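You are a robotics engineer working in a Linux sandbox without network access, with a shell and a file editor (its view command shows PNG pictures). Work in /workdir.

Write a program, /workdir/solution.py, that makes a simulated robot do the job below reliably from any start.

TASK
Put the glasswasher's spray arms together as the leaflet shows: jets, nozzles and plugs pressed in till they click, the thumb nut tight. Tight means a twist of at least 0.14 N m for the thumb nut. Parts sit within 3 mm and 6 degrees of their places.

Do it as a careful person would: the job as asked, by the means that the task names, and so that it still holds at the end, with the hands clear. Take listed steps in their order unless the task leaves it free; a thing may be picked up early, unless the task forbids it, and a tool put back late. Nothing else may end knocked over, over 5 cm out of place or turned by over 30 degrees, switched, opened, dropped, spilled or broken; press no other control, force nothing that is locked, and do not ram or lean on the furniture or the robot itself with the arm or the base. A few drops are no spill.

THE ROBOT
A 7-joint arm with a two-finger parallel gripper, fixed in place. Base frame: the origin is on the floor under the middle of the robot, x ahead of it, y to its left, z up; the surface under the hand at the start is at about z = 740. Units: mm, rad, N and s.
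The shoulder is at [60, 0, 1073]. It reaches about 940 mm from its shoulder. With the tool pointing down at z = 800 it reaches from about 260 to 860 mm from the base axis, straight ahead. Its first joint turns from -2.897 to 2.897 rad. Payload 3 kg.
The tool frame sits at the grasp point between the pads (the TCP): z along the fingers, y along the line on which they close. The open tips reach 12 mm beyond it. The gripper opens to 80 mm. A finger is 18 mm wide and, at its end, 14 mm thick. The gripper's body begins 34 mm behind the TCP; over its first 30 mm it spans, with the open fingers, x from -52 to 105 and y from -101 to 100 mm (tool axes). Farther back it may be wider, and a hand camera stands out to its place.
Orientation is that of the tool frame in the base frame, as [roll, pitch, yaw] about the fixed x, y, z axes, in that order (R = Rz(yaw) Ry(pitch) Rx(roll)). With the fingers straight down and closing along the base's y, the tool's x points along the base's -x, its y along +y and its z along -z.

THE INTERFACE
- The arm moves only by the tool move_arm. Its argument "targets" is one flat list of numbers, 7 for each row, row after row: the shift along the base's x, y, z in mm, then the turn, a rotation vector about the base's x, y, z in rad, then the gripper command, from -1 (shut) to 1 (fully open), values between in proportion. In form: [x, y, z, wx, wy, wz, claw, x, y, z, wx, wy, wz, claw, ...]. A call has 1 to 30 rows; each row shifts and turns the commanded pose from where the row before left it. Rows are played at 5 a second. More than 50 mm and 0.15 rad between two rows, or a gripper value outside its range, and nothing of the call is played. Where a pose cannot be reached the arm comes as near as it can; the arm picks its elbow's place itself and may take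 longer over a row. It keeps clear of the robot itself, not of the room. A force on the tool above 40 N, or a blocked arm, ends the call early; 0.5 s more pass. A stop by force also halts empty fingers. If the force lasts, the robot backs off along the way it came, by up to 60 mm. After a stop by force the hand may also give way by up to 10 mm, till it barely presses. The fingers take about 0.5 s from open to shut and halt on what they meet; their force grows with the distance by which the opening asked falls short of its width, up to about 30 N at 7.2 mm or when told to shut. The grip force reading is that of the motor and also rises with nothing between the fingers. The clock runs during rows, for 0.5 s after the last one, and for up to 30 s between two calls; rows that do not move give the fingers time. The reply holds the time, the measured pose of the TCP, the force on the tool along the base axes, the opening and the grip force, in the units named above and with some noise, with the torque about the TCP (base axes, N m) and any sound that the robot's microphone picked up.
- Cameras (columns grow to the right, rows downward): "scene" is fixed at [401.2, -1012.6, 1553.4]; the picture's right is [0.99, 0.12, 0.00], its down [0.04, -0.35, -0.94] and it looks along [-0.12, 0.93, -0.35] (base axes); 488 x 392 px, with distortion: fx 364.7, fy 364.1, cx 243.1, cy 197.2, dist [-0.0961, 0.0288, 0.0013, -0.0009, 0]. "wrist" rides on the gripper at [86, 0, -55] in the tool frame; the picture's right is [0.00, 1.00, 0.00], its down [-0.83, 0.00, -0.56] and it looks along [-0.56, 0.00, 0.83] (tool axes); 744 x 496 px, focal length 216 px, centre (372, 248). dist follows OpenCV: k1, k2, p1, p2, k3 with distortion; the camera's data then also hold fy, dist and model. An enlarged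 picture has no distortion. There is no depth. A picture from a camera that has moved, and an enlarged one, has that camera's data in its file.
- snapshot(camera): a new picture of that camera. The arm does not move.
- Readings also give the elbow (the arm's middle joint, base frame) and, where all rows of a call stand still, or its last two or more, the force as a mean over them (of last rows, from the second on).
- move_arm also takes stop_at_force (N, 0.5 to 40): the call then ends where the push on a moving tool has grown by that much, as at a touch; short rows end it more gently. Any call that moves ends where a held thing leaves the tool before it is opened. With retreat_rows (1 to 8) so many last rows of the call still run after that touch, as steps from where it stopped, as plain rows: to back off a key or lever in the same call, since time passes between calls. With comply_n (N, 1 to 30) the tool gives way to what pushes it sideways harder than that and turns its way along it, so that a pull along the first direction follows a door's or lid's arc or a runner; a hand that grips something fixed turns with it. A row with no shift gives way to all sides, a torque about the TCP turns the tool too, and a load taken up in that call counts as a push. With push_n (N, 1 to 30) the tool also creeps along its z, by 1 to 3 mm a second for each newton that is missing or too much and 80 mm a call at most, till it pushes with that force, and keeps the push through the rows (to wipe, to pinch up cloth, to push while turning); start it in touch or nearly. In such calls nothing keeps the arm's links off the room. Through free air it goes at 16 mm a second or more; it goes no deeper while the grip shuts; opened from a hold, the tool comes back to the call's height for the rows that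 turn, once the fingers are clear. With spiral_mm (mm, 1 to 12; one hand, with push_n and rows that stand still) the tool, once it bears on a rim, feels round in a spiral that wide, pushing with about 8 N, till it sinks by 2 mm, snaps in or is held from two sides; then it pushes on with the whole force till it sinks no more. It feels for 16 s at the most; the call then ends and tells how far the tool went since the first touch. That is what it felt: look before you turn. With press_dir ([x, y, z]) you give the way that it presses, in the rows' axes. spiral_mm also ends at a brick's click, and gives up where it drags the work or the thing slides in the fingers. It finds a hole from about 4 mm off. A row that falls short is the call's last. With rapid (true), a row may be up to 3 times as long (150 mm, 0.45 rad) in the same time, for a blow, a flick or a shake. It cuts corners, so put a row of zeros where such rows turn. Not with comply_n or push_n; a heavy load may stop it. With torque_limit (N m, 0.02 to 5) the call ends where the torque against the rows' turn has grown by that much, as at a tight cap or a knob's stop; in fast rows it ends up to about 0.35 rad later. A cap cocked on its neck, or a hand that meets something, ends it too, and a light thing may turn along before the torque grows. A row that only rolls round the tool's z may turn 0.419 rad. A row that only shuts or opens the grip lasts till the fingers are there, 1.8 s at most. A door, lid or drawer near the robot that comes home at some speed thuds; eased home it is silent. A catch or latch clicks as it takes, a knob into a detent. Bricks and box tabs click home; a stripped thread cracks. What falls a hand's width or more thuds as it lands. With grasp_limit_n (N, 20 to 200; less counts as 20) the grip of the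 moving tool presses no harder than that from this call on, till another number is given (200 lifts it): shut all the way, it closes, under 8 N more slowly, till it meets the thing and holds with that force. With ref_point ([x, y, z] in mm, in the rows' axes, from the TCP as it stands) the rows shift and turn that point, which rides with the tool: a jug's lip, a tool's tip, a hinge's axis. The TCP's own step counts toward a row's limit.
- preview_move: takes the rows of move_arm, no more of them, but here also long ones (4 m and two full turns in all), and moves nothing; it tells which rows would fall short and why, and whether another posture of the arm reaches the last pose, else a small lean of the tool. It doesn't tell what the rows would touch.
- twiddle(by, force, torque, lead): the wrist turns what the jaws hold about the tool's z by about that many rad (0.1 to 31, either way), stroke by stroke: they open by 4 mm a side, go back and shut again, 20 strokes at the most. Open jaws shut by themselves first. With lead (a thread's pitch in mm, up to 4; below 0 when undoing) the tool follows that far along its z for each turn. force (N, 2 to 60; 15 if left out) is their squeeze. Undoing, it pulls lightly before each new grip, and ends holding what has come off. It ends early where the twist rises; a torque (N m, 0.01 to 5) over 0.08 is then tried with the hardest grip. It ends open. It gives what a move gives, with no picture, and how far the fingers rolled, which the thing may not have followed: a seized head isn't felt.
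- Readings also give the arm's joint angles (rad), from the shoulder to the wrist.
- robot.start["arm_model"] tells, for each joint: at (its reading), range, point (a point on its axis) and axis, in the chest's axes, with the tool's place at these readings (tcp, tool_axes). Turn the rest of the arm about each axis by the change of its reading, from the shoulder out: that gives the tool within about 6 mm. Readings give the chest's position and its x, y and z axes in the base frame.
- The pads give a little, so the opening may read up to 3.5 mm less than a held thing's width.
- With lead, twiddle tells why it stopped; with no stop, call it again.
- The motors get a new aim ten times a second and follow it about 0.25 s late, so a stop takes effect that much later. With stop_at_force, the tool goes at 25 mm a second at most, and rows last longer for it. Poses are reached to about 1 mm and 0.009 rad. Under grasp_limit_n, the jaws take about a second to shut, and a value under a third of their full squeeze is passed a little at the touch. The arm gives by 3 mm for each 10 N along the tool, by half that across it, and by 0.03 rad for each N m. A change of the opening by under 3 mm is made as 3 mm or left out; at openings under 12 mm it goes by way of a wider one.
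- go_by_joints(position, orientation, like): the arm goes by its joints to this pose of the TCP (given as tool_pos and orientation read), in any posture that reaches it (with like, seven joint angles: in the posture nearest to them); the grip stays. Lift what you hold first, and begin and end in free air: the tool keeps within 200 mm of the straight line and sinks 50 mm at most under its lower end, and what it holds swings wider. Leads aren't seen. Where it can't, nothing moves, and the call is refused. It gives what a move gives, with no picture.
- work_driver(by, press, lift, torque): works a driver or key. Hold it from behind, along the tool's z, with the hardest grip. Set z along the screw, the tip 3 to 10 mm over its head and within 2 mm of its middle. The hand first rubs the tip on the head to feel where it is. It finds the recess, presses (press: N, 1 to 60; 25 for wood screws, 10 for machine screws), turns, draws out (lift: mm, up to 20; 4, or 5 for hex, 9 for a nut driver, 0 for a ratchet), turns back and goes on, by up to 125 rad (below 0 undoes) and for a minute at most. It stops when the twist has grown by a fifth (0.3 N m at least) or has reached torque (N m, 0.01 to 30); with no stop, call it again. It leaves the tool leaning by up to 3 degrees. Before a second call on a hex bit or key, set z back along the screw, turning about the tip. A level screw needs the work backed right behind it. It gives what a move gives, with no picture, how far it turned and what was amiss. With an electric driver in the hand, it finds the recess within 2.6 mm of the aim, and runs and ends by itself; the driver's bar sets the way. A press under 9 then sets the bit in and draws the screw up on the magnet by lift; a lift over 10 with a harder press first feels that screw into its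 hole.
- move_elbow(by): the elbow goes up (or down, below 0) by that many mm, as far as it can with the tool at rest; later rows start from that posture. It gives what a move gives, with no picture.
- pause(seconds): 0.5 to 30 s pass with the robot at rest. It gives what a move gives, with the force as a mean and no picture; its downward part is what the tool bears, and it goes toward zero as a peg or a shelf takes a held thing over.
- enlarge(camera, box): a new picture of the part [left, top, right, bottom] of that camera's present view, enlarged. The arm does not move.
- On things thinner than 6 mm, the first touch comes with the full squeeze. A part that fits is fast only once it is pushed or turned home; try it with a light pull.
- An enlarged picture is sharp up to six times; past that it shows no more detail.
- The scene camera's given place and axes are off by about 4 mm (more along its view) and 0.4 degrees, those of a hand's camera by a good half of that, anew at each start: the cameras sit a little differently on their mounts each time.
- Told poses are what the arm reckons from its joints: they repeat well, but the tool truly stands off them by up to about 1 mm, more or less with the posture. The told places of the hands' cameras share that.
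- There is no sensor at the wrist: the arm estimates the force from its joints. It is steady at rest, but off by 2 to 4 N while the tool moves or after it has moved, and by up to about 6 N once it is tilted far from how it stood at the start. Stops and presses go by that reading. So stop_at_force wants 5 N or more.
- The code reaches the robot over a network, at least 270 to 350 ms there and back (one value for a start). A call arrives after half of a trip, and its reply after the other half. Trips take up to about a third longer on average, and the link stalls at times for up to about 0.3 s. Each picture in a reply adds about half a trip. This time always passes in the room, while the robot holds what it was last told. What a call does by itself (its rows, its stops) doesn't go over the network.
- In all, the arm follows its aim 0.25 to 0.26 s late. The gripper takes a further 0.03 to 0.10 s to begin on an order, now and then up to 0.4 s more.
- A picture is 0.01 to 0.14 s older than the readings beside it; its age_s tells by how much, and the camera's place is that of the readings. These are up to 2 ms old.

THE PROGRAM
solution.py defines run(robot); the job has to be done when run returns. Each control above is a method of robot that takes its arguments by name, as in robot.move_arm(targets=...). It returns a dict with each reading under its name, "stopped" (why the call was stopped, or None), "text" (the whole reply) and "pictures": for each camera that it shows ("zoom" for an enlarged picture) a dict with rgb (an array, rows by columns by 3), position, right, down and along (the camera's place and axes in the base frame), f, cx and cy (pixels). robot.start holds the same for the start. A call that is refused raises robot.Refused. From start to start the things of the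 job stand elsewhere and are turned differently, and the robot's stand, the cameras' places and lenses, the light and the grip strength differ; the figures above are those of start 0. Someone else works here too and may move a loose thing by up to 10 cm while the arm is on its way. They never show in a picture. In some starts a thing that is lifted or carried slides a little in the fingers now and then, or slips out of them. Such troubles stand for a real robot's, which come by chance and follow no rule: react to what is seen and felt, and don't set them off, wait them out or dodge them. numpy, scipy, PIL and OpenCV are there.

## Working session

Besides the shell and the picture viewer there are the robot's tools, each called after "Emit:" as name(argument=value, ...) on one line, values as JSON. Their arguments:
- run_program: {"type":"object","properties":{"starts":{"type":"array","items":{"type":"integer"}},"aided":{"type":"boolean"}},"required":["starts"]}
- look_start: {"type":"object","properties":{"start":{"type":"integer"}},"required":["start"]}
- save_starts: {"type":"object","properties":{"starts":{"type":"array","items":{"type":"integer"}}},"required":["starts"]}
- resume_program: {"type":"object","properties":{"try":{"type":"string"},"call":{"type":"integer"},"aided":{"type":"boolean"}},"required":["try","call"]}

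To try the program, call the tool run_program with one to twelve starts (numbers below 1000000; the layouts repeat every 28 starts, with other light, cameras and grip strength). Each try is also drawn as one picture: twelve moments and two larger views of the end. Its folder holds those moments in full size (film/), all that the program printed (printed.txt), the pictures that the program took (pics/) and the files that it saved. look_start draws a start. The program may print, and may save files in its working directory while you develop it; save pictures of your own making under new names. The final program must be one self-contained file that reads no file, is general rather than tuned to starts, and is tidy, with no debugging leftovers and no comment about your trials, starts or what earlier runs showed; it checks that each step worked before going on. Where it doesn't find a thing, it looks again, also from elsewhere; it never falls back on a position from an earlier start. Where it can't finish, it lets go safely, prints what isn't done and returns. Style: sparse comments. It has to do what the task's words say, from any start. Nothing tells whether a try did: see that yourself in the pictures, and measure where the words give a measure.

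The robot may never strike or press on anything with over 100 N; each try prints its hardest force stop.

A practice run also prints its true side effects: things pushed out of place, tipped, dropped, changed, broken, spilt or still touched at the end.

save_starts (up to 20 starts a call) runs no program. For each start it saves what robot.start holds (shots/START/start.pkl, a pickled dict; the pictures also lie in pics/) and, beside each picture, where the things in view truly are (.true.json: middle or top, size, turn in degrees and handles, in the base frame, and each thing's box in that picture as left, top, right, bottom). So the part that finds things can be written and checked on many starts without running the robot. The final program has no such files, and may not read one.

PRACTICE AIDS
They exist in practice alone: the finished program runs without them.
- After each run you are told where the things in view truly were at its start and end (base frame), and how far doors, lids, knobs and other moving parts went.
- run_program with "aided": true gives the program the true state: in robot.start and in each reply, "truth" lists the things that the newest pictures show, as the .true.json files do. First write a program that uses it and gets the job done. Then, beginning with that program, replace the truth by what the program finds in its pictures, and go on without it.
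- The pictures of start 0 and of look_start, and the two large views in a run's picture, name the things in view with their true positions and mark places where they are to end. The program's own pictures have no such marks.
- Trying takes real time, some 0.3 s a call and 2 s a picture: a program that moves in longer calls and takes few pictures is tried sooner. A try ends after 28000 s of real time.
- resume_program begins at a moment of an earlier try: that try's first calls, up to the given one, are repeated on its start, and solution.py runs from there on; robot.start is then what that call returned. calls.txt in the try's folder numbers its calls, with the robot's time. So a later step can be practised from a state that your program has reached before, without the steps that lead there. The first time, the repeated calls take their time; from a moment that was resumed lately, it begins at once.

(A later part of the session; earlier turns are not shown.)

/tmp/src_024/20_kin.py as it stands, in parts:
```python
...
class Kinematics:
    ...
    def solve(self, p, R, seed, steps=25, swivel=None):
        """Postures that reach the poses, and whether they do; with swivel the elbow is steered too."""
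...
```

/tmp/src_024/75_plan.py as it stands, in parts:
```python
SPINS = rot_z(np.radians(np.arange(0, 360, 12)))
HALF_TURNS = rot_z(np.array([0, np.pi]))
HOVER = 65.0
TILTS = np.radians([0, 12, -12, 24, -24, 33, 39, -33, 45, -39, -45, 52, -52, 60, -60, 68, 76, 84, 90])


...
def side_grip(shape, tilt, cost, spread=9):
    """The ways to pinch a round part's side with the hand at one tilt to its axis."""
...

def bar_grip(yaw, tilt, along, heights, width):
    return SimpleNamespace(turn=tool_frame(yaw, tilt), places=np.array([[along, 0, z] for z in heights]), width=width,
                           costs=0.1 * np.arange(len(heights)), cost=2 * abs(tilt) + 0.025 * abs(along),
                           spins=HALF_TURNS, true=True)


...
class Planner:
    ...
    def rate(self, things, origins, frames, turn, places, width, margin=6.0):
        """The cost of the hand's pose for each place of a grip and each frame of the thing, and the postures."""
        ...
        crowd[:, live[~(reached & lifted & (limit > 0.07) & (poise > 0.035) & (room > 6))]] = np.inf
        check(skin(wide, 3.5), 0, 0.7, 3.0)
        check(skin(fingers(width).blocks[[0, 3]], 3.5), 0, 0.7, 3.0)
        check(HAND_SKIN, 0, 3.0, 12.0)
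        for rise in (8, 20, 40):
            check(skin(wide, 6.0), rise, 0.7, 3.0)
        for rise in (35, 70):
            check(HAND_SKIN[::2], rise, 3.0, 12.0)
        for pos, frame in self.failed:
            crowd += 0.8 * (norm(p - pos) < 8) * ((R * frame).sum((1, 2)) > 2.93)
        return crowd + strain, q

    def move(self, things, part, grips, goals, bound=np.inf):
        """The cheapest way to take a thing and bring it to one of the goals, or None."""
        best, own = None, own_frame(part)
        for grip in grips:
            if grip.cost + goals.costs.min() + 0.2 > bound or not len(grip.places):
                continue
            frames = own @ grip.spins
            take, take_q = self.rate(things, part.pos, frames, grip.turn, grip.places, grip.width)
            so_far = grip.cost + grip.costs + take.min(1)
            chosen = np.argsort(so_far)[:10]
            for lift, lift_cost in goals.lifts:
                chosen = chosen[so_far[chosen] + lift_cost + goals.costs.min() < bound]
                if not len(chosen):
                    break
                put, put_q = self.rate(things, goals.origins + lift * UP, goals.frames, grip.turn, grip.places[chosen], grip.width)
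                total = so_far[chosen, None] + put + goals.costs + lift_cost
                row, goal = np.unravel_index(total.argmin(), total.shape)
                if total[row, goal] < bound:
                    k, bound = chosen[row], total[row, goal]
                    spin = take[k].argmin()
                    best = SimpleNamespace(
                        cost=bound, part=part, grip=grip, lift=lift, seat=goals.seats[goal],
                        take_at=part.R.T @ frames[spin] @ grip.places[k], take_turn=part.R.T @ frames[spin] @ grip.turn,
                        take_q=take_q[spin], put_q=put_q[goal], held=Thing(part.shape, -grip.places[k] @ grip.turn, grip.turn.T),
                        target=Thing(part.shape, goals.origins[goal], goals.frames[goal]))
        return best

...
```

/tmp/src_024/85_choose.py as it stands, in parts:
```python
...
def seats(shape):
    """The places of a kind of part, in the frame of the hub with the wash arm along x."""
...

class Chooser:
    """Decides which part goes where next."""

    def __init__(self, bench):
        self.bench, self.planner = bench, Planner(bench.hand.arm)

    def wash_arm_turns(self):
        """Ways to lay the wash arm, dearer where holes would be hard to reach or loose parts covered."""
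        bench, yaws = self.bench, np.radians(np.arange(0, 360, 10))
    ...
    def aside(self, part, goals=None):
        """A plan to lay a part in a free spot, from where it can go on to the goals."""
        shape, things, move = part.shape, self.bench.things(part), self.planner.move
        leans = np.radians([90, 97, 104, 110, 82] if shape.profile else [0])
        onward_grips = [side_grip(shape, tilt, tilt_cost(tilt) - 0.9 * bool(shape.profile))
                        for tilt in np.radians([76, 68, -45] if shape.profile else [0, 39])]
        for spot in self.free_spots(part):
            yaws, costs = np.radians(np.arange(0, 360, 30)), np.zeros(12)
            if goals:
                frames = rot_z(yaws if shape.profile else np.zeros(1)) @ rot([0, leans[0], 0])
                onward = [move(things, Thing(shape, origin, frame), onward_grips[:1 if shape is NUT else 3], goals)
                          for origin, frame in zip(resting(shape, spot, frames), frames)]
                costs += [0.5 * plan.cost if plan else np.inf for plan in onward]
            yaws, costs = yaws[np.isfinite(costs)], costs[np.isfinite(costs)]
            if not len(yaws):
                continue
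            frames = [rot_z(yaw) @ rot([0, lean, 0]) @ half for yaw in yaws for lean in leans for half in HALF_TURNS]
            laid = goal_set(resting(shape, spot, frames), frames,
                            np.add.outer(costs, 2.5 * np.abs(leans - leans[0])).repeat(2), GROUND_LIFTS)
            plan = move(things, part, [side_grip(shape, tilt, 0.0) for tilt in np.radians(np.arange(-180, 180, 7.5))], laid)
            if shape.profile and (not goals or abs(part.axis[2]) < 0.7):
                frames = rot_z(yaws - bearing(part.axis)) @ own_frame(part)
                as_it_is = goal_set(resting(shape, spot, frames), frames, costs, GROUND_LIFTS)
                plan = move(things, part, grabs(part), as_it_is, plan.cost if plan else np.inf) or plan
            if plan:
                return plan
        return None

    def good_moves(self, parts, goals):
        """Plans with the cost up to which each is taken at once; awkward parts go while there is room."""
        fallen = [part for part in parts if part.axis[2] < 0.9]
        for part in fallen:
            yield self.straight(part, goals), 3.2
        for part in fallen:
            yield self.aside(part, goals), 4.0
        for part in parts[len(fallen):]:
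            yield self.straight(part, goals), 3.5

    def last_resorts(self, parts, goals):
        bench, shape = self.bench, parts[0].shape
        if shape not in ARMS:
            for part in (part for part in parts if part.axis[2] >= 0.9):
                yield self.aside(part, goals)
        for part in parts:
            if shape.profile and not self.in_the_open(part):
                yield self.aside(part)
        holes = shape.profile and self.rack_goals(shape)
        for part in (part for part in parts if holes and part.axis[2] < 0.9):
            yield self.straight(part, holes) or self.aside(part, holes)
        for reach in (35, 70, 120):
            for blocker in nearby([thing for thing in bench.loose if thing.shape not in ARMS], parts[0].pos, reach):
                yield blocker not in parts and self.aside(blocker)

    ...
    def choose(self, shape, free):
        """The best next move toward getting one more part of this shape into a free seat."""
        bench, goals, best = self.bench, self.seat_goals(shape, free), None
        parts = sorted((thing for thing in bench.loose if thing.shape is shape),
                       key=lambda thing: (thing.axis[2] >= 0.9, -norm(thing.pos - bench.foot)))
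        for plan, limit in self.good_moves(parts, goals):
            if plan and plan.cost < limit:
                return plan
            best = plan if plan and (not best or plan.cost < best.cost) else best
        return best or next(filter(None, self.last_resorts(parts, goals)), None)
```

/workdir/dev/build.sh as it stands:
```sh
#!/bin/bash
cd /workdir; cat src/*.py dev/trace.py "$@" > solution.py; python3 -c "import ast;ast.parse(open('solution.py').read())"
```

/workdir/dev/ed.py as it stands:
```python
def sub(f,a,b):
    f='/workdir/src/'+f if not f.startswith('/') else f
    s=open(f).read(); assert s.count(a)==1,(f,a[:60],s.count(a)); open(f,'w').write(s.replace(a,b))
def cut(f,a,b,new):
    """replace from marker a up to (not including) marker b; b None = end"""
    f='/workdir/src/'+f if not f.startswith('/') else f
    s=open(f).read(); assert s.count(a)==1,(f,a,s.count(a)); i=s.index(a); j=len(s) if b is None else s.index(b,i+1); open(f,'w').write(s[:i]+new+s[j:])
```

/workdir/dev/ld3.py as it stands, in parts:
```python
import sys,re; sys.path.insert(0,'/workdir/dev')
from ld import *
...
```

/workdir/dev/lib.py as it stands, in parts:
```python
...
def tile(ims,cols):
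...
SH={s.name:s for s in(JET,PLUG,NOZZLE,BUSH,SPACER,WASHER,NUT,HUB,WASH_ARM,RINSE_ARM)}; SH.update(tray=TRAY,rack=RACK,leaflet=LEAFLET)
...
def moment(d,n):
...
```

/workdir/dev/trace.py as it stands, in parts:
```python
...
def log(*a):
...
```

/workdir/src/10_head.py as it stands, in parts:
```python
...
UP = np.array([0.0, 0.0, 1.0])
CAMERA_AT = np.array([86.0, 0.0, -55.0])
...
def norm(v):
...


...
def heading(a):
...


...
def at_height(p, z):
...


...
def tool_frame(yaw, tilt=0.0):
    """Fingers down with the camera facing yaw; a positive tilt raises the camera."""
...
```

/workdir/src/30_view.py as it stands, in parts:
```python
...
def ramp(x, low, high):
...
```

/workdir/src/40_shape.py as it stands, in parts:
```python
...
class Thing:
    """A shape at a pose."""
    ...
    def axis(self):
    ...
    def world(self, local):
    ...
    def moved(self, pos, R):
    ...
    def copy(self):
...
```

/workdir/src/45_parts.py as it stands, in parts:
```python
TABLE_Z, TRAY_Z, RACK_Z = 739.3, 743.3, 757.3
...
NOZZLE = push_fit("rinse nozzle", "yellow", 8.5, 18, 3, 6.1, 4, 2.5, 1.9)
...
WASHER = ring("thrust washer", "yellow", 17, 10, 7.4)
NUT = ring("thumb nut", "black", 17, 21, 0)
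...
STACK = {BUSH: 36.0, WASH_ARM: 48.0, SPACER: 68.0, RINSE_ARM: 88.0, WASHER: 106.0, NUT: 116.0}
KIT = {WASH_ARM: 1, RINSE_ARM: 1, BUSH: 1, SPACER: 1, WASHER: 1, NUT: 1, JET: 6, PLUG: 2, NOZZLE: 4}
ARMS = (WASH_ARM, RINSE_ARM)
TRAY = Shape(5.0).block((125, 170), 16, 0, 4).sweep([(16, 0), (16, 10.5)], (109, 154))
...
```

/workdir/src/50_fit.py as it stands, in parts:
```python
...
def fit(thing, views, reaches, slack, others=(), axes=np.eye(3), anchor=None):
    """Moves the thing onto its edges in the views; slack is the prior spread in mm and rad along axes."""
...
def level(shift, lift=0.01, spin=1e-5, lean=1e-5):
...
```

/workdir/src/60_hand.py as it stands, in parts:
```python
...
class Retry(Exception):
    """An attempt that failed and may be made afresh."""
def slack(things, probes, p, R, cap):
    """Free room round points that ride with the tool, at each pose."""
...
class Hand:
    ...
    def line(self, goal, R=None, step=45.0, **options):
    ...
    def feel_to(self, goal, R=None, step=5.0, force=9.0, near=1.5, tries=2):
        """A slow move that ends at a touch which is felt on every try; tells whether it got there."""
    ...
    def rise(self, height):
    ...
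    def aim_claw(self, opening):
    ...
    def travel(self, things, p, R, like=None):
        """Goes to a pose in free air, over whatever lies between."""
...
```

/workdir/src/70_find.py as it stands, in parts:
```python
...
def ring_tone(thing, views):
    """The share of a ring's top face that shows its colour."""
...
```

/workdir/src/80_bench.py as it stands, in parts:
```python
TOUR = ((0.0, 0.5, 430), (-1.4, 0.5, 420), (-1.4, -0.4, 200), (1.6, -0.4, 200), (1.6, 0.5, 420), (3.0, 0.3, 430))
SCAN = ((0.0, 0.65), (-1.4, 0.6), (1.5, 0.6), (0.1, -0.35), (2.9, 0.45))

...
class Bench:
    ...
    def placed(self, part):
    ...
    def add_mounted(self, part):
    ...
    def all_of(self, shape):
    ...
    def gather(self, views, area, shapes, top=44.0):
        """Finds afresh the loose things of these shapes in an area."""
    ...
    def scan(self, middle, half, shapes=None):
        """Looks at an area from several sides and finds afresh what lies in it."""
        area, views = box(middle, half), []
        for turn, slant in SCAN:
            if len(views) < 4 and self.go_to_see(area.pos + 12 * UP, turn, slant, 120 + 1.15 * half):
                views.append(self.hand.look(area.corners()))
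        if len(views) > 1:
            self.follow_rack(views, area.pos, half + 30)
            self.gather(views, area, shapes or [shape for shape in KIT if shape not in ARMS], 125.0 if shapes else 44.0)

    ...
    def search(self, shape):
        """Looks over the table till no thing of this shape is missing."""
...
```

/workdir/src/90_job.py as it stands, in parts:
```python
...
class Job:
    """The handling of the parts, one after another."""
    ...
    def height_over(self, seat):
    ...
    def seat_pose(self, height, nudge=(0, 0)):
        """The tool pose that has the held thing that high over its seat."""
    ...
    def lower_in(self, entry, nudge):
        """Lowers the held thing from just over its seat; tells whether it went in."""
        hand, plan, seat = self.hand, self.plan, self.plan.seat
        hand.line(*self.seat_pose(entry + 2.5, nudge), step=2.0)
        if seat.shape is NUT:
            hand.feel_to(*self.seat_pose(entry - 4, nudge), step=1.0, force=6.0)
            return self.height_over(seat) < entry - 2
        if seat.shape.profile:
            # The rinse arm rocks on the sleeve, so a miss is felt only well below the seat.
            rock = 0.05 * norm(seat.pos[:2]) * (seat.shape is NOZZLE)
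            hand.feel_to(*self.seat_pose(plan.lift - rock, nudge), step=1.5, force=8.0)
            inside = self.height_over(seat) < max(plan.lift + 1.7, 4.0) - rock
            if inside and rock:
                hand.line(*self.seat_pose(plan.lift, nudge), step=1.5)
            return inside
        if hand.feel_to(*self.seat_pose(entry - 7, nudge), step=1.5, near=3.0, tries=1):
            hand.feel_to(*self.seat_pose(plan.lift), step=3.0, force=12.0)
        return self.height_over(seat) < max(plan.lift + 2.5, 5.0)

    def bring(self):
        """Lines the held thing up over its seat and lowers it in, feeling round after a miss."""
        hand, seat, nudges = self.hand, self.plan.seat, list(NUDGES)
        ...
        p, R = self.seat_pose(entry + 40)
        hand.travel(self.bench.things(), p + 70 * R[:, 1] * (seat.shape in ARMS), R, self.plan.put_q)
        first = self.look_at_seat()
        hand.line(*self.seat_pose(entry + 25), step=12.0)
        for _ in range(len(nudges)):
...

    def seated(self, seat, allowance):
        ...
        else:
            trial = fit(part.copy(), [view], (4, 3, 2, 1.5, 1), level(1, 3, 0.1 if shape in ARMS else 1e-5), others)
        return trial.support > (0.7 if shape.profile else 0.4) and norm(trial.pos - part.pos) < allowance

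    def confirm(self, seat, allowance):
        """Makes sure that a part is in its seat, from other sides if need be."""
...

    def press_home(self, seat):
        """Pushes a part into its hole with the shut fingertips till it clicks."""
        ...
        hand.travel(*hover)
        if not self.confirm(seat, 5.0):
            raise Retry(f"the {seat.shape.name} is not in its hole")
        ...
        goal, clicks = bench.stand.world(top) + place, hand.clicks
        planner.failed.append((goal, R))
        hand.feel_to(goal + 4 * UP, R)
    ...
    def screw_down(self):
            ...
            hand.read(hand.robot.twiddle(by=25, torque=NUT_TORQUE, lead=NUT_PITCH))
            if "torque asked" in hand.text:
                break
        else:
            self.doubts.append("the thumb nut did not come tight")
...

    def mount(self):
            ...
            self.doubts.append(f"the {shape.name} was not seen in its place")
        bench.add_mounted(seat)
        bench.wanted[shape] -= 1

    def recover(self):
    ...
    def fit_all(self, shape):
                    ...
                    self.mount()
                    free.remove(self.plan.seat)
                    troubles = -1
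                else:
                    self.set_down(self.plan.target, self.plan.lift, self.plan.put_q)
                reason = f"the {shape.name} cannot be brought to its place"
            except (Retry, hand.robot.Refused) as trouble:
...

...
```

View /workdir/pics/m.png

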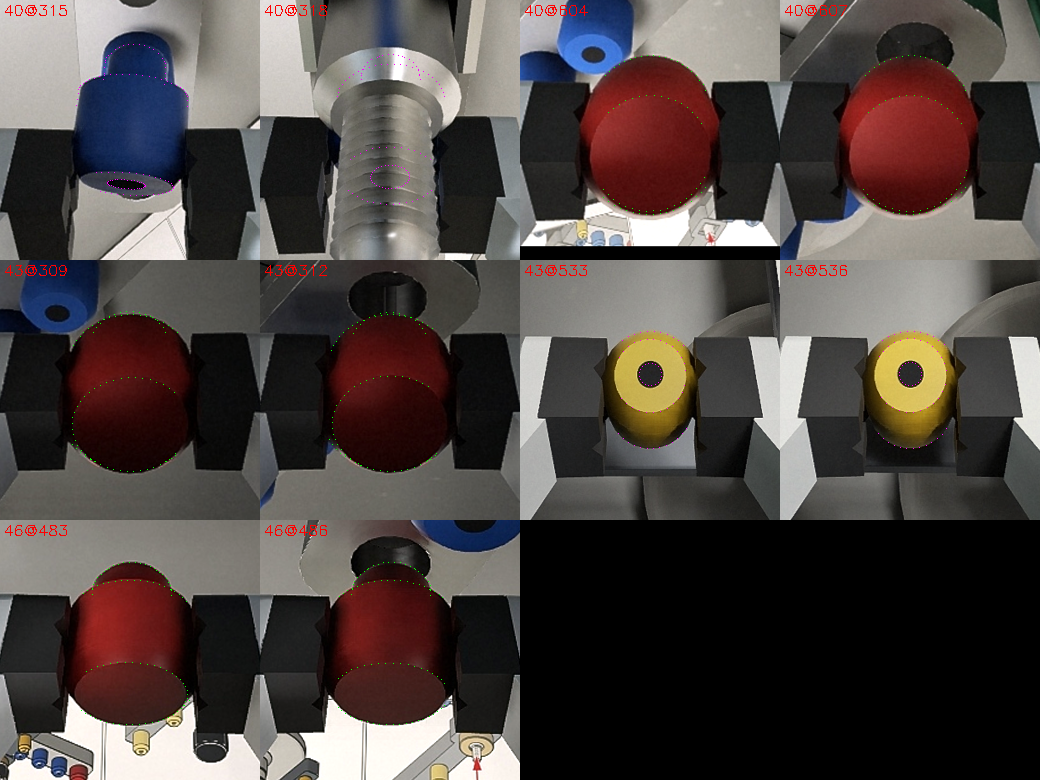

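```bash
cd /workdir && cat > /tmp/e7.py <<'E'
import sys; sys.path.insert(0,'/workdir/dev')
from ed import *
# 2 sight cost
sub('75_plan.py','HOVER = 65.0\n','HOVER = 65.0\nSIGHT_LINE = np.outer(np.linspace(0.3, 0.9, 9), CAMERA_AT)\n')
sub('75_plan.py','''        for pos, frame in self.failed:''','''        strain[live] += 0.6 * ramp(slack(things, SIGHT_LINE, middle + 10 * UP, R[live], 14.0), 14, 6)
        for pos, frame in self.failed:''')
# 8 rim grip
sub('75_plan.py','''def bar_grip(''','''def top_grip(shape):
    """A pinch of a ring's topmost millimetres, for where the fingers cannot get down beside it."""
    grip = side_grip(shape, 0.0, 0.0)
    grip.places, grip.costs = np.array([(shape.high + 8.6) * UP]), np.zeros(1)
    return grip


def bar_grip(''')
sub('85_choose.py','''            if plan:
                return plan
        return None

    def good_moves''','''            if not shape.profile and not plan:
                # The fingertips may brush the tray's rim.
                sunk = [thing.moved(-2.5 * UP, np.eye(3)) if thing.shape is TRAY else thing for thing in things]
                plan = move(sunk, part, [top_grip(shape)], laid)
            if plan:
                return plan
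        return None

    def good_moves''')
# 9 high parts first
sub('85_choose.py','''class Chooser:''','''def has_fallen(part):
    return part.axis[2] < 0.9 or part.pos[2] > RACK_Z + 25


class Chooser:''')
sub('85_choose.py','fallen = [part for part in parts if part.axis[2] < 0.9]','fallen = [part for part in parts if has_fallen(part)]')
sub('85_choose.py','for part in (part for part in parts if part.axis[2] >= 0.9):','for part in (part for part in parts if not has_fallen(part)):')
sub('85_choose.py','if holes and part.axis[2] < 0.9):','if holes and has_fallen(part)):')
sub('85_choose.py','''        parts = sorted((thing for thing in bench.loose if thing.shape is shape),
                       key=lambda thing: (thing.axis[2] >= 0.9, -norm(thing.pos - bench.foot)))
''','''        parts = sorted(bench.all_of(shape),
                       key=lambda part: (part.pos[2] < RACK_Z + 25, not has_fallen(part), -norm(part.pos - bench.foot)))
''')
# 6 scan
sub('80_bench.py','(0.1, -0.35), (2.9, 0.45))','(0.1, -0.35), (2.9, 0.45), (-0.7, 0.75), (0.7, 0.75), (0.0, 0.95))')
sub('80_bench.py','''            self.gather(views, area, shapes or [shape for shape in KIT if shape not in ARMS], 125.0 if shapes else 44.0)''','''            top = 125.0 if shapes or middle[2] > RACK_Z + 25 else 44.0
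            self.gather(views, area, shapes or [shape for shape in KIT if shape not in ARMS], top)''')
# 3, 4 lower_in
cut('90_job.py','''        if seat.shape is NUT:
            hand.feel_to(*self.seat_pose(entry - 4''','''        if hand.feel_to(*self.seat_pose(entry - 7, nudge), step=1.5, near''','''        if seat.shape is NUT:
            hand.feel_to(*self.seat_pose(entry - 7, 0.6 * np.array(nudge)), step=1.0, force=6.0)
            return self.height_over(seat) < entry - 3.5
        if seat.shape.profile:
            # The rinse arm rocks on the sleeve and then springs, so a miss is felt only well below the seat.
            lever, rest = norm(seat.pos[:2]) / 125 * (seat.shape is NOZZLE), hand.force[2]
            hand.feel_to(*self.seat_pose(-1 - 6 * lever, nudge), step=1.5, force=8.0, near=3.0)
            sag = 5 * lever + 0.5 * lever ** 2 * max(hand.force[2] - rest, 0)
            return self.height_over(seat) + sag < max(plan.lift + 1.5, 5.3)
''')
# 7 side offset
sub('90_job.py','''        hand.travel(self.bench.things(), p + 70 * R[:, 1] * (seat.shape in ARMS), R, self.plan.put_q)
''','''        spots = p + np.outer([70, -70, 0] if seat.shape in ARMS else [0], R[:, 1])
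        reached = hand.arm.solve(spots, np.tile(R, (len(spots), 1, 1)), self.plan.put_q)[1]
        hand.travel(self.bench.things(), spots[reached.argmax()], R, self.plan.put_q)
''')
# seated tone
sub('90_job.py','''            trial = fit(part.copy(), [view], (4, 3, 2, 1.5, 1), level(1, 3, 0.1 if shape in ARMS else 1e-5), others)
''','''            trial = fit(part.copy(), [view], (4, 3, 2, 1.5, 1), level(1, 3, 0.1 if shape in ARMS else 1e-5), others)
            trial.support *= shape in ARMS or ring_tone(trial, [view]) > 0.25
''')
# 5 levelling
cut('90_job.py','    def press_home(','''        if not self.confirm(seat, 5.0):''','''    def poke(self, spot):
        """The handiest way to put the shut fingertips on a spot of the stand: TCP offset, frame and posture."""
        hand, things, options = self.hand, self.bench.things(), []
        for tilt in (0, 0.15, -0.15, 0.3, -0.3, 0.5):
            turn = tool_frame(0.0, tilt)
            place = turn @ [8.0 * np.sign(tilt), 0, -12]
            costs, postures = self.chooser.planner.rate(things, self.bench.stand.world(spot), SPINS, turn, place[None], 0.0, 0.0)
            costs = costs[0] + 3 * abs(tilt) + 0.3 * (tilt != 0) + 0.1 * np.abs(postures - hand.q).max(1)
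            options += [(cost, spin @ place, spin @ turn, q) for cost, spin, q in zip(costs, SPINS, postures)]
        cost, *way = min(options, key=lambda option: option[0])
        return way if np.isfinite(cost) else None

    def level_rinse_arm(self, pressed):
        """A push on one end can leave the rinse arm wedged askew; a touch on the other end frees it."""
        hand, bench = self.hand, self.bench
        spot = pressed.pos * [1, -0.76, 1] + 4 * UP
        way = self.poke(spot)
        if way:
            goal, R = bench.stand.world(spot) + way[0], way[1]
            hand.aim_claw(0)
            hand.travel(bench.things(), goal + 45 * UP, R, way[2])
            hand.feel_to(goal - 4.5 * UP, R, step=3.0, force=8.0)
            hand.line(at_height(hand.pos, goal[2] + 20), step=7.0)
            hand.rise(35)

    def press_home(self, seat):
        """Pushes a part into its hole with the shut fingertips till it clicks."""
        hand, bench, top = self.hand, self.bench, seat.pos + (seat.shape.high + 1) * UP
        way = self.poke(top)
        if not way:
            return
        place, R, q = way
        hand.aim_claw(0)
        hover = (bench.things() + [bench.placed(seat)], bench.stand.world(top) + place + 30 * UP, R, q)
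        hand.travel(*hover)
''')
sub('90_job.py','        planner.failed.append((goal, R))','        self.chooser.planner.failed.append((goal, R))')
# nut loss
sub('90_job.py','''            if "torque asked" in hand.text:
                break
''','''            if hand.width < 2 * NUT.radius - 5:
                hand.grip(2 * NUT.radius)
                raise Retry("the thumb nut fell off")
            if "torque asked" in hand.text:
                break
''')
sub('90_job.py','''        bench.add_mounted(seat)
        bench.wanted[shape] -= 1
''','''        bench.add_mounted(seat)
        bench.wanted[shape] -= 1
''')
sub('90_job.py','''                    free.remove(self.plan.seat)
                    troubles = -1
''','''                    free.remove(self.plan.seat)
                    troubles = -1
                    if shape is NOZZLE and norm(self.plan.seat.pos[:2]) > 100:
                        self.level_rinse_arm(self.plan.seat)
''')
E
python3 /tmp/e7.py; cat > /tmp/tone.py <<'E'
import sys,re; sys.path.insert(0,'/workdir/dev')
from lib import *
from collections import defaultdict
D=defaultdict(list)
for d in sorted(glob.glob('/workdir/runs/024_start*')):
    d=d.split('/')[-1]
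    for l in open(f'/workdir/runs/{d}/log.txt'):
        m=re.search(r'\[(\d+)\] seated: (\w+) (bearing bush|arm spacer|thrust washer|thumb nut) \[([^\]]*)\]',l)
        if m:
            J,v=moment(d,int(m[1])); D[m[3]].append(f"{d[-2:]}{m[2][0]}{ring_tone(Thing(SH[m[3]],np.array(m[4].split(),float)),[v]):.2f}")
for k,v in D.items(): print(k,*v)
E
python3 /tmp/tone.py; python3 -c "
import sys; sys.path.insert(0,'/workdir/dev')
from lib import *
print([s.pos for s in seats(NOZZLE)])"
```

```text
bearing bush 40T0.78 41T0.49 42T0.33 43T0.87 44T0.82 45T0.92 46T0.89 47T0.92 48T0.27 49T0.81 50T0.76 51T0.89
arm spacer 40T0.93 41T1.00 43T0.95 44T0.89 45T0.99 46T0.73 47T1.00 48T1.00 49T0.98 50T0.75 51F1.00 51T0.82
thrust washer 41T0.51 43T0.65 44T0.70 45T0.47 46T0.59 47T0.49 48T0.52 49T0.49 50T0.65 51T0.52
thumb nut 41T1.00 43T1.00 44T1.00 45T1.00 46T0.99 47T1.00 48T1.00 49T1.00 50T0.00 51T1.00
[array([ -0., -65., 105.]), array([  0.,  65., 105.]), array([  -0., -125.,  105.]), array([  0., 125., 105.])]
```

```bash
cd /workdir && sed -i 's/ring_tone(trial, \[view\]) > 0.25/ring_tone(trial, [view]) > 0.15/' src/90_job.py && export OMP_NUM_THREADS=1; (python3 dev/sim.py 024_start4{0,1,2,3,4,5} > /tmp/sa.txt 2>&1 & python3 dev/sim.py 024_start{46,47,48,49,50,51} > /tmp/sb.txt 2>&1; wait); cat /tmp/sa.txt /tmp/sb.txt | cut -c1-520
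```

```text
start40 42s max 9s bus:3.4(t0 39/39 L1) a j j j j j j p p s a noz:2.6(t86 -2/84 L3) [noz t87 asideG 1.9 17/17] noz:1.5(t90 -14/76 L3) n n [was t0 aside 0.4 0/0] w n
start41 71s max 10s bus:3.1(t0 45/45 L1) a j jet:1.3(t44 -20/24 L3) j j j j [plu t91 asideG 0.8 0/0] plu:1.4(t90 -22/68 L3) [plu t180 aside 1.4 -30/46] plu:1.5(t90 -14/76 L3) s a [noz t90 asideG 1.9 0/0] noz:1.5(t90 -14/76 L3) [noz t89 asideG 1.4 17/17] noz:1.6(t90 -22/68 L4) n n w [nut t0 aside 0.3 -15/-15] n
start42 67s max 10s bus:3.4(t0 24/24 L52) a j j j j j j plu:1.7(t54 -20/33 L3) plu:1.2(t0 33/33 L3) s a [noz t90 asideG 1.5 17/17] noz:1.7(t90 -22/68 L3) [noz t91 asideG 1.5 17/17] noz:1.7(t90 -14/76 L3) n n [was t0 aside 0.9 0/0] w [nut t0 aside 0.2 -30/-30] n
start43 47s max 9s bus:3.4(t0 12/12 L52) a jet:1.7(t90 -6/84 L3) jet:1.7(t91 -15/76 L3) j j j j p p s a noz:3.0(t97 -7/90 L4) [noz t90 asideG 1.8 17/17] noz:1.4(t90 -14/76 L3) [noz t91 asideG 1.6 17/17] noz:1.4(t90 -14/76 L3) n was:2.4(t0 24/24 L1) n
start44 68s max 14s bus:3.4(t0 12/12 L52) a j j j j j j p p s a [noz t90 asideG 1.8 17/17] noz:1.6(t90 -22/68 L1) [noz t88 asideG 1.4 17/17] noz:1.7(t90 -14/76 L3) [noz t106 asideG 1.8 0/0] noz:1.8(t90 -14/76 L3) n w n
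start45 41s max 8s bus:3.4(t0 0/0 L52) a j j j j j j p p s a [noz t90 asideG 2.0 0/0] noz:1.6(t90 -14/76 L3) [noz t110 asideG 1.6 17/17] noz:1.5(t90 -14/76 L3) n n w n
start46 72s max 16s bus:3.2(t0 45/45 L1) a jet:1.7(t89 -5/84 L3) [jet t180 aside 1.7 37/-32] jet:1.4(t90 -30/60 L3) [jet t180 aside 2.7 45/-25] jet:3.0(t90 -6/84 L3) j j j [plu t180 aside 2.3 -30/40] plu:2.2(t90 -6/84 L3) p s a [noz t90 asideG 1.7 17/17] noz:1.5(t90 -14/76 L3) n n n w n
start47 75s max 30s bus:3.4(t0 12/12 L52) a j [jet t109 asideG 0.9 0/0] jet:1.5(t90 -30/60 L3) j j j j p p s a [noz t89 asideG 1.5 0/0] noz:1.5(t90 -14/76 L3) [noz t89 asideG 2.9 0/0] noz:1.5(t90 -14/76 L3) [noz t86 asideG 1.7 0/0] noz:1.5(t90 -14/76 L3) n w [nut t0 aside 0.2 -30/-30] n
start48 38s max 7s bus:3.4(t0 0/0 L52) a j j j j j j p p s a noz:1.4(t89 -13/76 L1) [noz t91 asideG 1.5 17/17] noz:1.5(t90 -14/76 L3) n n w [nut t0 aside 0.3 -15/-15] n
start49 49s max 10s bus:3.1(t0 45/45 L1) a jet:1.6(t89 -13/76 L3) [jet t180 aside 2.1 -30/40] jet:1.6(t90 -22/68 L3) j j j j [plu t180 aside 2.1 -22/48] plu:2.3(t90 -6/84 L3) p s a [noz t92 asideG 1.6 17/17] noz:1.5(t90 -14/76 L3) n n n w n
start50 82s max 12s bus:3.1(t0 45/45 L1) a jet:1.8(t43 25/68 L3) [jet t180 aside 1.3 -30/46] jet:1.5(t90 -22/68 L3) j j j j [plu t180 aside 1.3 -30/46] plu:1.3(t90 -22/68 L3) [plu t89 asideG 1.0 0/0] plu:1.4(t90 -22/68 L3) s a [noz t91 asideG 1.3 17/17] noz:1.5(t90 -14/76 L3) [noz t88 asideG 1.2 17/17] noz:1.5(t90 -14/76 L3) n n w [nut t0 aside 0.2 38/38] n
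start51 52s max 12s bus:3.4(t0 24/24 L52) a jet:1.9(t91 -15/76 L3) j j j j j p p s a [noz t91 asideG 1.4 17/17] noz:1.4(t90 -14/76 L3) n n n w n
```

```bash
cd /workdir && grep -h -E "next_plan.*(thumb nut|bush)" runs/024_start*/log.txt | sed 's/  */ /g; s/.*clock [0-9.]* //' | cut -c1-130 | sort | awk '{print}' | sed 's/held.*lift/lift/; s/ at .*//' 
```

```text
bearing bush [207.4 652.4 744.8] t0 s0.85 cost 3.31 w40 tilts 39/39 lift 0.7 seat [0. 0.]
bearing bush [320.3 599.2 742. ] t0 s0.85 cost 2.87 w40 tilts 45/45 lift 0.7 seat [0. 0.]
bearing bush [334. 625.8 743.4] t0 s0.89 cost 3.35 w40 tilts 39/39 lift 0.7 seat [0. 0.]
bearing bush [341.2 627.1 743.1] t0 s0.87 cost 3.42 w40 tilts 12/12 lift 52.0 seat [0. 0.]
bearing bush [347.7 665.8 743. ] t0 s0.89 cost 2.52 w40 tilts 45/45 lift 0.7 seat [0. 0.]
bearing bush [367.7 674.1 742.3] t0 s0.85 cost 2.55 w40 tilts 45/45 lift 0.7 seat [0. 0.]
bearing bush [384.3 700.5 743.4] t0 s0.92 cost 3.44 w40 tilts 0/0 lift 52.0 seat [0. 0.]
bearing bush [428.9 637.8 743.7] t0 s0.87 cost 2.52 w40 tilts 45/45 lift 0.7 seat [0. 0.]
bearing bush [549.3 307.2 744.1] t0 s0.76 cost 3.28 w40 tilts 39/39 lift 0.7 seat [0. 0.]
bearing bush [577.6 341.3 738.5] t0 s0.63 cost 2.11 w40 tilts 45/45 lift 0.7 seat [0. 0.]
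bearing bush [631.9 595.3 740.5] t0 s0.93 cost 1.85 w40 tilts 45/45 lift 0.7 seat [0. 0.]
bearing bush [653.1 307.2 743.3] t0 s0.89 cost 2.58 w40 tilts 45/45 lift 0.7 seat [0. 0.]
bearing bush [659.5 331.5 743.8] t0 s0.86 cost 3.40 w40 tilts 24/24 lift 52.0 seat [0. 0.]
bearing bush [673.2 280.6 742.8] t0 s0.80 cost 2.77 w40 tilts 39/39 lift 0.7 seat [0. 0.]
thumb nut [-151.1 567.9 743.1] t0 s0.58 cost 0.02 w34 tilts 0/0 lift 0.7 seat [0. 0.]
thumb nut [-29.5 496.1 739.2] t0 s0.56 cost 0.02 w34 tilts 0/0 lift 0.7 seat [0. 0.]
thumb nut [295. 691.3 742.4] t0 s0.68 cost 0.03 w34 tilts 0/0 lift 0.7 seat [0. 0.]
thumb nut [310.2 615.9 742.4] t0 s0.87 cost 0.03 w34 tilts 0/0 lift 0.7 seat [0. 0.]
thumb nut [333.3 676.9 742.3] t0 s0.63 cost 0.03 w34 tilts 0/0 lift 0.7 seat [0. 0.]
thumb nut [389.9 655.9 744.5] t0 s0.82 cost 0.06 w34 tilts 0/0 lift 0.7 seat [0. 0.]
thumb nut [417.2 711.5 744.8] t0 s0.86 cost 1.01 w34 tilts 0/0 lift 0.7 seat [0. 0.]
thumb nut [418.5 712. 744.9] t0 s0.77 cost 1.23 w34 tilts 0/0 lift 0.7 seat [0. 0.]
thumb nut [440.9 730.2 744. ] t0 s0.88 cost 0.26 w34 tilts -15/-15 lift 0.8 seat None
thumb nut [446.5 721.8 742.3] t0 s0.74 cost 0.23 w34 tilts -23/-22 lift 0.8 seat None
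thumb nut [474.3 722.5 744.2] t0 s0.81 cost 0.16 w34 tilts -30/-30 lift 0.8 seat None
thumb nut [476.5 758. 744.4] t0 s0.78 cost 0.23 w34 tilts 38/38 lift 0.8 seat None
thumb nut [529.8 578.5 745.4] t0 s0.81 cost 0.04 w34 tilts 0/0 lift 0.7 seat [0. 0.]
thumb nut [709.1 230.3 744.6] t0 s0.78 cost 0.04 w34 tilts 0/0 lift 0.7 seat [0. 0.]
thumb nut [785.7 265.7 744.2] t0 s0.74 cost 0.02 w34 tilts 0/0 lift 0.7 seat [0. 0.]
```

```bash
cd /workdir && cat > /tmp/e8.py <<'E'
import sys; sys.path.insert(0,'/workdir/dev')
from ed import *
sub('75_plan.py','''        strain[live] += 0.6 * ramp(slack(things, SIGHT_LINE, middle + 10 * UP, R[live], 14.0), 14, 6)
''','')
sub('75_plan.py','''                total = so_far[chosen, None] + put + goals.costs + lift_cost
''','''                total = so_far[chosen, None] + put + goals.costs + lift_cost
                if part.shape.profile:
                    total += 0.6 * ramp(slack(things, SIGHT_LINE, goals.origins + 22 * UP, goals.frames @ grip.turn, 14.0), 14, 6)
''')
E
python3 /tmp/e8.py; export OMP_NUM_THREADS=1; (python3 dev/sim.py 024_start4{0,2,5} > /tmp/sa.txt 2>&1 & python3 dev/sim.py 024_start{46,48,51} > /tmp/sb.txt 2>&1; wait); cat /tmp/sa.txt /tmp/sb.txt | cut -c1-420
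cat > /tmp/x1.py <<'E'

ORDER = (WASHER, NUT)
STACK[WASHER] = 36.0
_lower = Job.lower_in
def _l2(self, entry, nudge):
    if self.plan.seat.shape is NUT:
        a = np.random.default_rng(int(abs(self.hand.pos[0]) // 10)).uniform(0, 6.28)
        nudge = tuple(np.array(nudge) + 2.2 / 0.6 * heading(a)[:2])
    return _lower(self, entry, nudge)
Job.lower_in = _l2
E
dev/build.sh /tmp/x1.py
```

```text
start40 39s max 8s bus:2.8(t0 39/39 L1) a j j j j j j p p s a noz:2.6(t86 -2/84 L3) [noz t87 asideG 1.9 17/17] noz:1.5(t90 -14/76 L3) n n [was t0 aside 0.4 0/0] w n
start42 56s max 8s bus:3.4(t0 24/24 L52) a j j j j j j plu:1.6(t54 -20/33 L3) plu:1.2(t0 33/33 L3) s a [noz t90 asideG 1.5 17/17] noz:1.7(t90 -22/68 L3) [noz t91 asideG 1.5 17/17] noz:1.7(t90 -14/76 L3) n n [was t0 aside 0.9 0/0] w [nut t0 aside 0.2 -30/-30] n
start45 33s max 6s bus:3.4(t0 0/0 L52) a j j j j j j p p s a [noz t90 asideG 2.0 0/0] noz:1.6(t90 -14/76 L3) [noz t110 asideG 1.6 17/17] noz:1.5(t90 -14/76 L3) n n w n
start46 65s max 15s bus:2.6(t0 45/45 L1) a jet:1.7(t89 -5/84 L3) [jet t180 aside 1.7 37/-32] jet:1.4(t90 -30/60 L3) [jet t180 aside 2.7 45/-25] jet:3.0(t90 -6/84 L3) j j j [plu t180 aside 2.3 -30/40] plu:2.2(t90 -6/84 L3) p s a [noz t90 asideG 1.7 17/17] noz:1.5(t90 -14/76 L3) n n n w n
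start48 30s max 5s bus:2.9(t0 45/45 L1) a j j j j j j p p s a noz:1.4(t89 -13/76 L1) [noz t91 asideG 1.5 17/17] noz:1.5(t90 -14/76 L3) n n w [nut t0 aside 0.3 -15/-15] n
start51 40s max 9s bus:3.3(t0 39/39 L1) a jet:1.9(t91 -15/76 L3) j j j j j p p s a [noz t91 asideG 1.4 17/17] noz:1.4(t90 -14/76 L3) n n n w n
```

Emit:
run_program(starts=[40,42,52,53])

```text
start 40: the program ran to its end; ended at 373 s after 111 calls; force stops 0; side effects: none; picture: runs/025_start40/film.png
truly, at the start (base frame, mm): spray arm hub middle [480.0, 516.0, 806.0], turned 85.0 degrees; wash arm middle [283.0, 623.0, 772.0], turned 43.0 degrees; rinse arm middle [215.0, 696.0, 753.0], turned 43.0 degrees; bearing bush middle [675.0, 279.0, 750.0], turned -45.0 degrees; arm spacer middle [726.0, 214.0, 754.0], turned 38.0 degrees; thrust washer middle [720.0, 381.0, 749.0], turned 143.0 degrees; wash jet middle [569.0, 247.0, 759.0], turned 144.0 degrees; wash jet middle [583.0, 138.0, 761.0], turned -45.0 degrees; wash jet middle [869.0, 267.0, 763.0], turned -137.0 degrees; wash jet middle [646.0, 30.0, 759.0], turned 11.0 degrees; wash jet middle [823.0, 219.0, 756.0], turned 137.0 degrees; wash jet middle [814.0, 130.0, 752.0], turned 13.0 degrees; end plug middle [711.0, 320.0, 756.0], turned 89.0 degrees; end plug middle [713.0, 72.0, 760.0], turned -148.0 degrees; rinse nozzle middle [612.0, 63.0, 752.0], turned -162.0 degrees; rinse nozzle middle [538.0, 86.0, 748.0], turned -139.0 degrees
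truly, at the end (base frame, mm): spray arm hub middle [480.0, 516.0, 806.0], turned 85.0 degrees; wash arm middle [283.0, 623.0, 772.0], turned 43.0 degrees; rinse arm middle [215.0, 696.0, 753.0], turned 43.0 degrees; bearing bush middle [675.0, 279.0, 750.0], turned -45.0 degrees; arm spacer middle [726.0, 214.0, 754.0], turned 38.0 degrees; thrust washer middle [480.0, 517.0, 781.0], turned 89.0 degrees; wash jet middle [569.0, 247.0, 759.0], turned 144.0 degrees; wash jet middle [583.0, 138.0, 761.0], turned -45.0 degrees; wash jet middle [869.0, 267.0, 763.0], turned -137.0 degrees; wash jet middle [646.0, 30.0, 759.0], turned 11.0 degrees; wash jet middle [823.0, 219.0, 756.0], turned 137.0 degrees; wash jet middle [814.0, 130.0, 752.0], turned 13.0 degrees; end plug middle [711.0, 320.0, 756.0], turned 89.0 degrees; end plug middle [713.0, 72.0, 760.0], turned -147.0 degrees; rinse nozzle middle [612.0, 63.0, 752.0], turned -162.0 degrees; rinse nozzle middle [538.0, 86.0, 748.0], turned -139.0 degrees
The spray arms are assembled.

start 42: the program ran to its end; ended at 508 s after 184 calls; force stops 0; side effects: none; picture: runs/025_start42/film.png
truly, at the start (base frame, mm): spray arm hub middle [443.0, 625.0, 806.0], turned 23.0 degrees; wash arm middle [239.0, 737.0, 772.0], turned 48.0 degrees; rinse arm middle [164.0, 804.0, 753.0], turned 48.0 degrees; bearing bush middle [659.0, 331.0, 750.0], turned 7.0 degrees; arm spacer middle [738.0, 293.0, 754.0], turned -18.0 degrees; thrust washer middle [680.0, 484.0, 749.0], turned -115.0 degrees; wash jet middle [628.0, 124.0, 756.0], turned 180.0 degrees; wash jet middle [523.0, 223.0, 756.0], turned 125.0 degrees; wash jet middle [585.0, 421.0, 763.0], turned -169.0 degrees; wash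 jet middle [580.0, 276.0, 761.0], turned -45.0 degrees; wash jet middle [747.0, 427.0, 756.0], turned 81.0 degrees; wash jet middle [472.0, 308.0, 763.0], turned 21.0 degrees; end plug middle [833.0, 339.0, 756.0], turned -95.0 degrees; end plug middle [550.0, 369.0, 756.0], turned 10.0 degrees; rinse nozzle middle [590.0, 156.0, 752.0], turned 46.0 degrees; rinse nozzle middle [615.0, 240.0, 762.0], turned -45.0 degrees
truly, at the end (base frame, mm): spray arm hub middle [443.0, 625.0, 806.0], turned 23.0 degrees; wash arm middle [239.0, 737.0, 772.0], turned 48.0 degrees; rinse arm middle [164.0, 804.0, 753.0], turned 48.0 degrees; bearing bush middle [659.0, 331.0, 750.0], turned 7.0 degrees; arm spacer middle [738.0, 293.0, 754.0], turned -18.0 degrees; thrust washer middle [443.0, 625.0, 781.0], turned -162.0 degrees; wash jet middle [628.0, 125.0, 756.0], turned 180.0 degrees; wash jet middle [523.0, 223.0, 756.0], turned 125.0 degrees; wash jet middle [586.0, 421.0, 763.0], turned -169.0 degrees; wash jet middle [580.0, 276.0, 761.0], turned -45.0 degrees; wash jet middle [747.0, 427.0, 756.0], turned 81.0 degrees; wash jet middle [472.0, 308.0, 763.0], turned 20.0 degrees; end plug middle [833.0, 339.0, 756.0], turned -94.0 degrees; end plug middle [550.0, 369.0, 756.0], turned 10.0 degrees; rinse nozzle middle [655.0, 160.0, 752.0], turned 124.0 degrees; rinse nozzle middle [590.0, 157.0, 753.0], turned 46.0 degrees
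The spray arms are assembled.

start 52: the program ran to its end; ended at 317 s after 86 calls; force stops 0; side effects: none; picture: runs/025_start52/film.png
truly, at the start (base frame, mm): spray arm hub middle [377.0, 462.0, 806.0], turned -55.0 degrees; wash arm middle [181.0, 653.0, 772.0], turned 47.0 degrees; rinse arm middle [108.0, 721.0, 753.0], turned 47.0 degrees; bearing bush middle [599.0, 315.0, 750.0], turned -140.0 degrees; arm spacer middle [637.0, 220.0, 754.0], turned -95.0 degrees; thrust washer middle [673.0, 355.0, 749.0], turned 10.0 degrees; wash jet middle [550.0, 412.0, 752.0], turned -72.0 degrees; wash jet middle [477.0, 173.0, 761.0], turned -45.0 degrees; wash jet middle [542.0, 356.0, 756.0], turned -158.0 degrees; wash jet middle [509.0, 205.0, 761.0], turned -45.0 degrees; wash jet middle [695.0, 161.0, 752.0], turned -87.0 degrees; wash jet middle [596.0, 496.0, 751.0], turned -8.0 degrees; end plug middle [740.0, 249.0, 756.0], turned 68.0 degrees; end plug middle [646.0, 131.0, 763.0], turned 116.0 degrees; rinse nozzle middle [595.0, 100.0, 752.0], turned -65.0 degrees; rinse nozzle middle [548.0, 103.0, 762.0], turned -45.0 degrees
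truly, at the end (base frame, mm): spray arm hub middle [377.0, 462.0, 806.0], turned -57.0 degrees; wash arm middle [181.0, 653.0, 772.0], turned 47.0 degrees; rinse arm middle [108.0, 721.0, 753.0], turned 47.0 degrees; bearing bush middle [599.0, 315.0, 750.0], turned -140.0 degrees; arm spacer middle [637.0, 220.0, 754.0], turned -95.0 degrees; thrust washer middle [378.0, 462.0, 781.0], turned 34.0 degrees; wash jet middle [550.0, 412.0, 752.0], turned -72.0 degrees; wash jet middle [477.0, 173.0, 761.0], turned -45.0 degrees; wash jet middle [542.0, 356.0, 756.0], turned -158.0 degrees; wash jet middle [509.0, 205.0, 761.0], turned -45.0 degrees; wash jet middle [695.0, 161.0, 752.0], turned -87.0 degrees; wash jet middle [596.0, 496.0, 751.0], turned -8.0 degrees; end plug middle [740.0, 249.0, 756.0], turned 68.0 degrees; end plug middle [646.0, 131.0, 763.0], turned 116.0 degrees; rinse nozzle middle [594.0, 101.0, 752.0], turned 132.0 degrees; rinse nozzle middle [548.0, 103.0, 762.0], turned -45.0 degrees
The spray arms are assembled.

start 53: the program ran to its end; ended at 290 s after 75 calls; force stops 0; side effects: none; picture: runs/025_start53/film.png
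truly, at the start (base frame, mm): spray arm hub middle [17.0, 650.0, 806.0], turned -54.0 degrees; wash arm middle [-310.0, 580.0, 772.0], turned -80.0 degrees; rinse arm middle [-379.0, 579.0, 753.0], turned 98.0 degrees; bearing bush middle [211.0, 641.0, 750.0], turned 0.0 degrees; arm spacer middle [364.0, 659.0, 754.0], turned 172.0 degrees; thrust washer middle [172.0, 721.0, 749.0], turned -99.0 degrees; wash jet middle [267.0, 657.0, 756.0], turned 167.0 degrees; wash jet middle [247.0, 477.0, 761.0], turned 0.0 degrees; wash jet middle [429.0, 586.0, 752.0], turned -27.0 degrees; wash jet middle [271.0, 444.0, 759.0], turned 143.0 degrees; wash jet middle [364.0, 712.0, 756.0], turned -45.0 degrees; wash jet middle [385.0, 761.0, 756.0], turned 166.0 degrees; end plug middle [429.0, 676.0, 752.0], turned 112.0 degrees; end plug middle [223.0, 709.0, 756.0], turned -146.0 degrees; rinse nozzle middle [327.0, 448.0, 752.0], turned 89.0 degrees; rinse nozzle middle [367.0, 446.0, 752.0], turned -84.0 degrees
truly, at the end (base frame, mm): spray arm hub middle [17.0, 650.0, 806.0], turned -54.0 degrees; wash arm middle [-310.0, 580.0, 772.0], turned -80.0 degrees; rinse arm middle [-379.0, 579.0, 753.0], turned 98.0 degrees; bearing bush middle [211.0, 641.0, 750.0], turned 0.0 degrees; arm spacer middle [364.0, 659.0, 754.0], turned 172.0 degrees; thrust washer middle [17.0, 649.0, 781.0], turned -16.0 degrees; wash jet middle [267.0, 657.0, 756.0], turned 167.0 degrees; wash jet middle [247.0, 477.0, 761.0], turned 0.0 degrees; wash jet middle [429.0, 586.0, 752.0], turned -27.0 degrees; wash jet middle [271.0, 444.0, 759.0], turned 143.0 degrees; wash jet middle [364.0, 712.0, 756.0], turned -45.0 degrees; wash jet middle [385.0, 761.0, 756.0], turned 166.0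 degrees; end plug middle [429.0, 676.0, 752.0], turned 112.0 degrees; end plug middle [223.0, 710.0, 756.0], turned -146.0 degrees; rinse nozzle middle [327.0, 448.0, 752.0], turned 89.0 degrees; rinse nozzle middle [367.0, 446.0, 752.0], turned -84.0 degrees
The spray arms are assembled.
```

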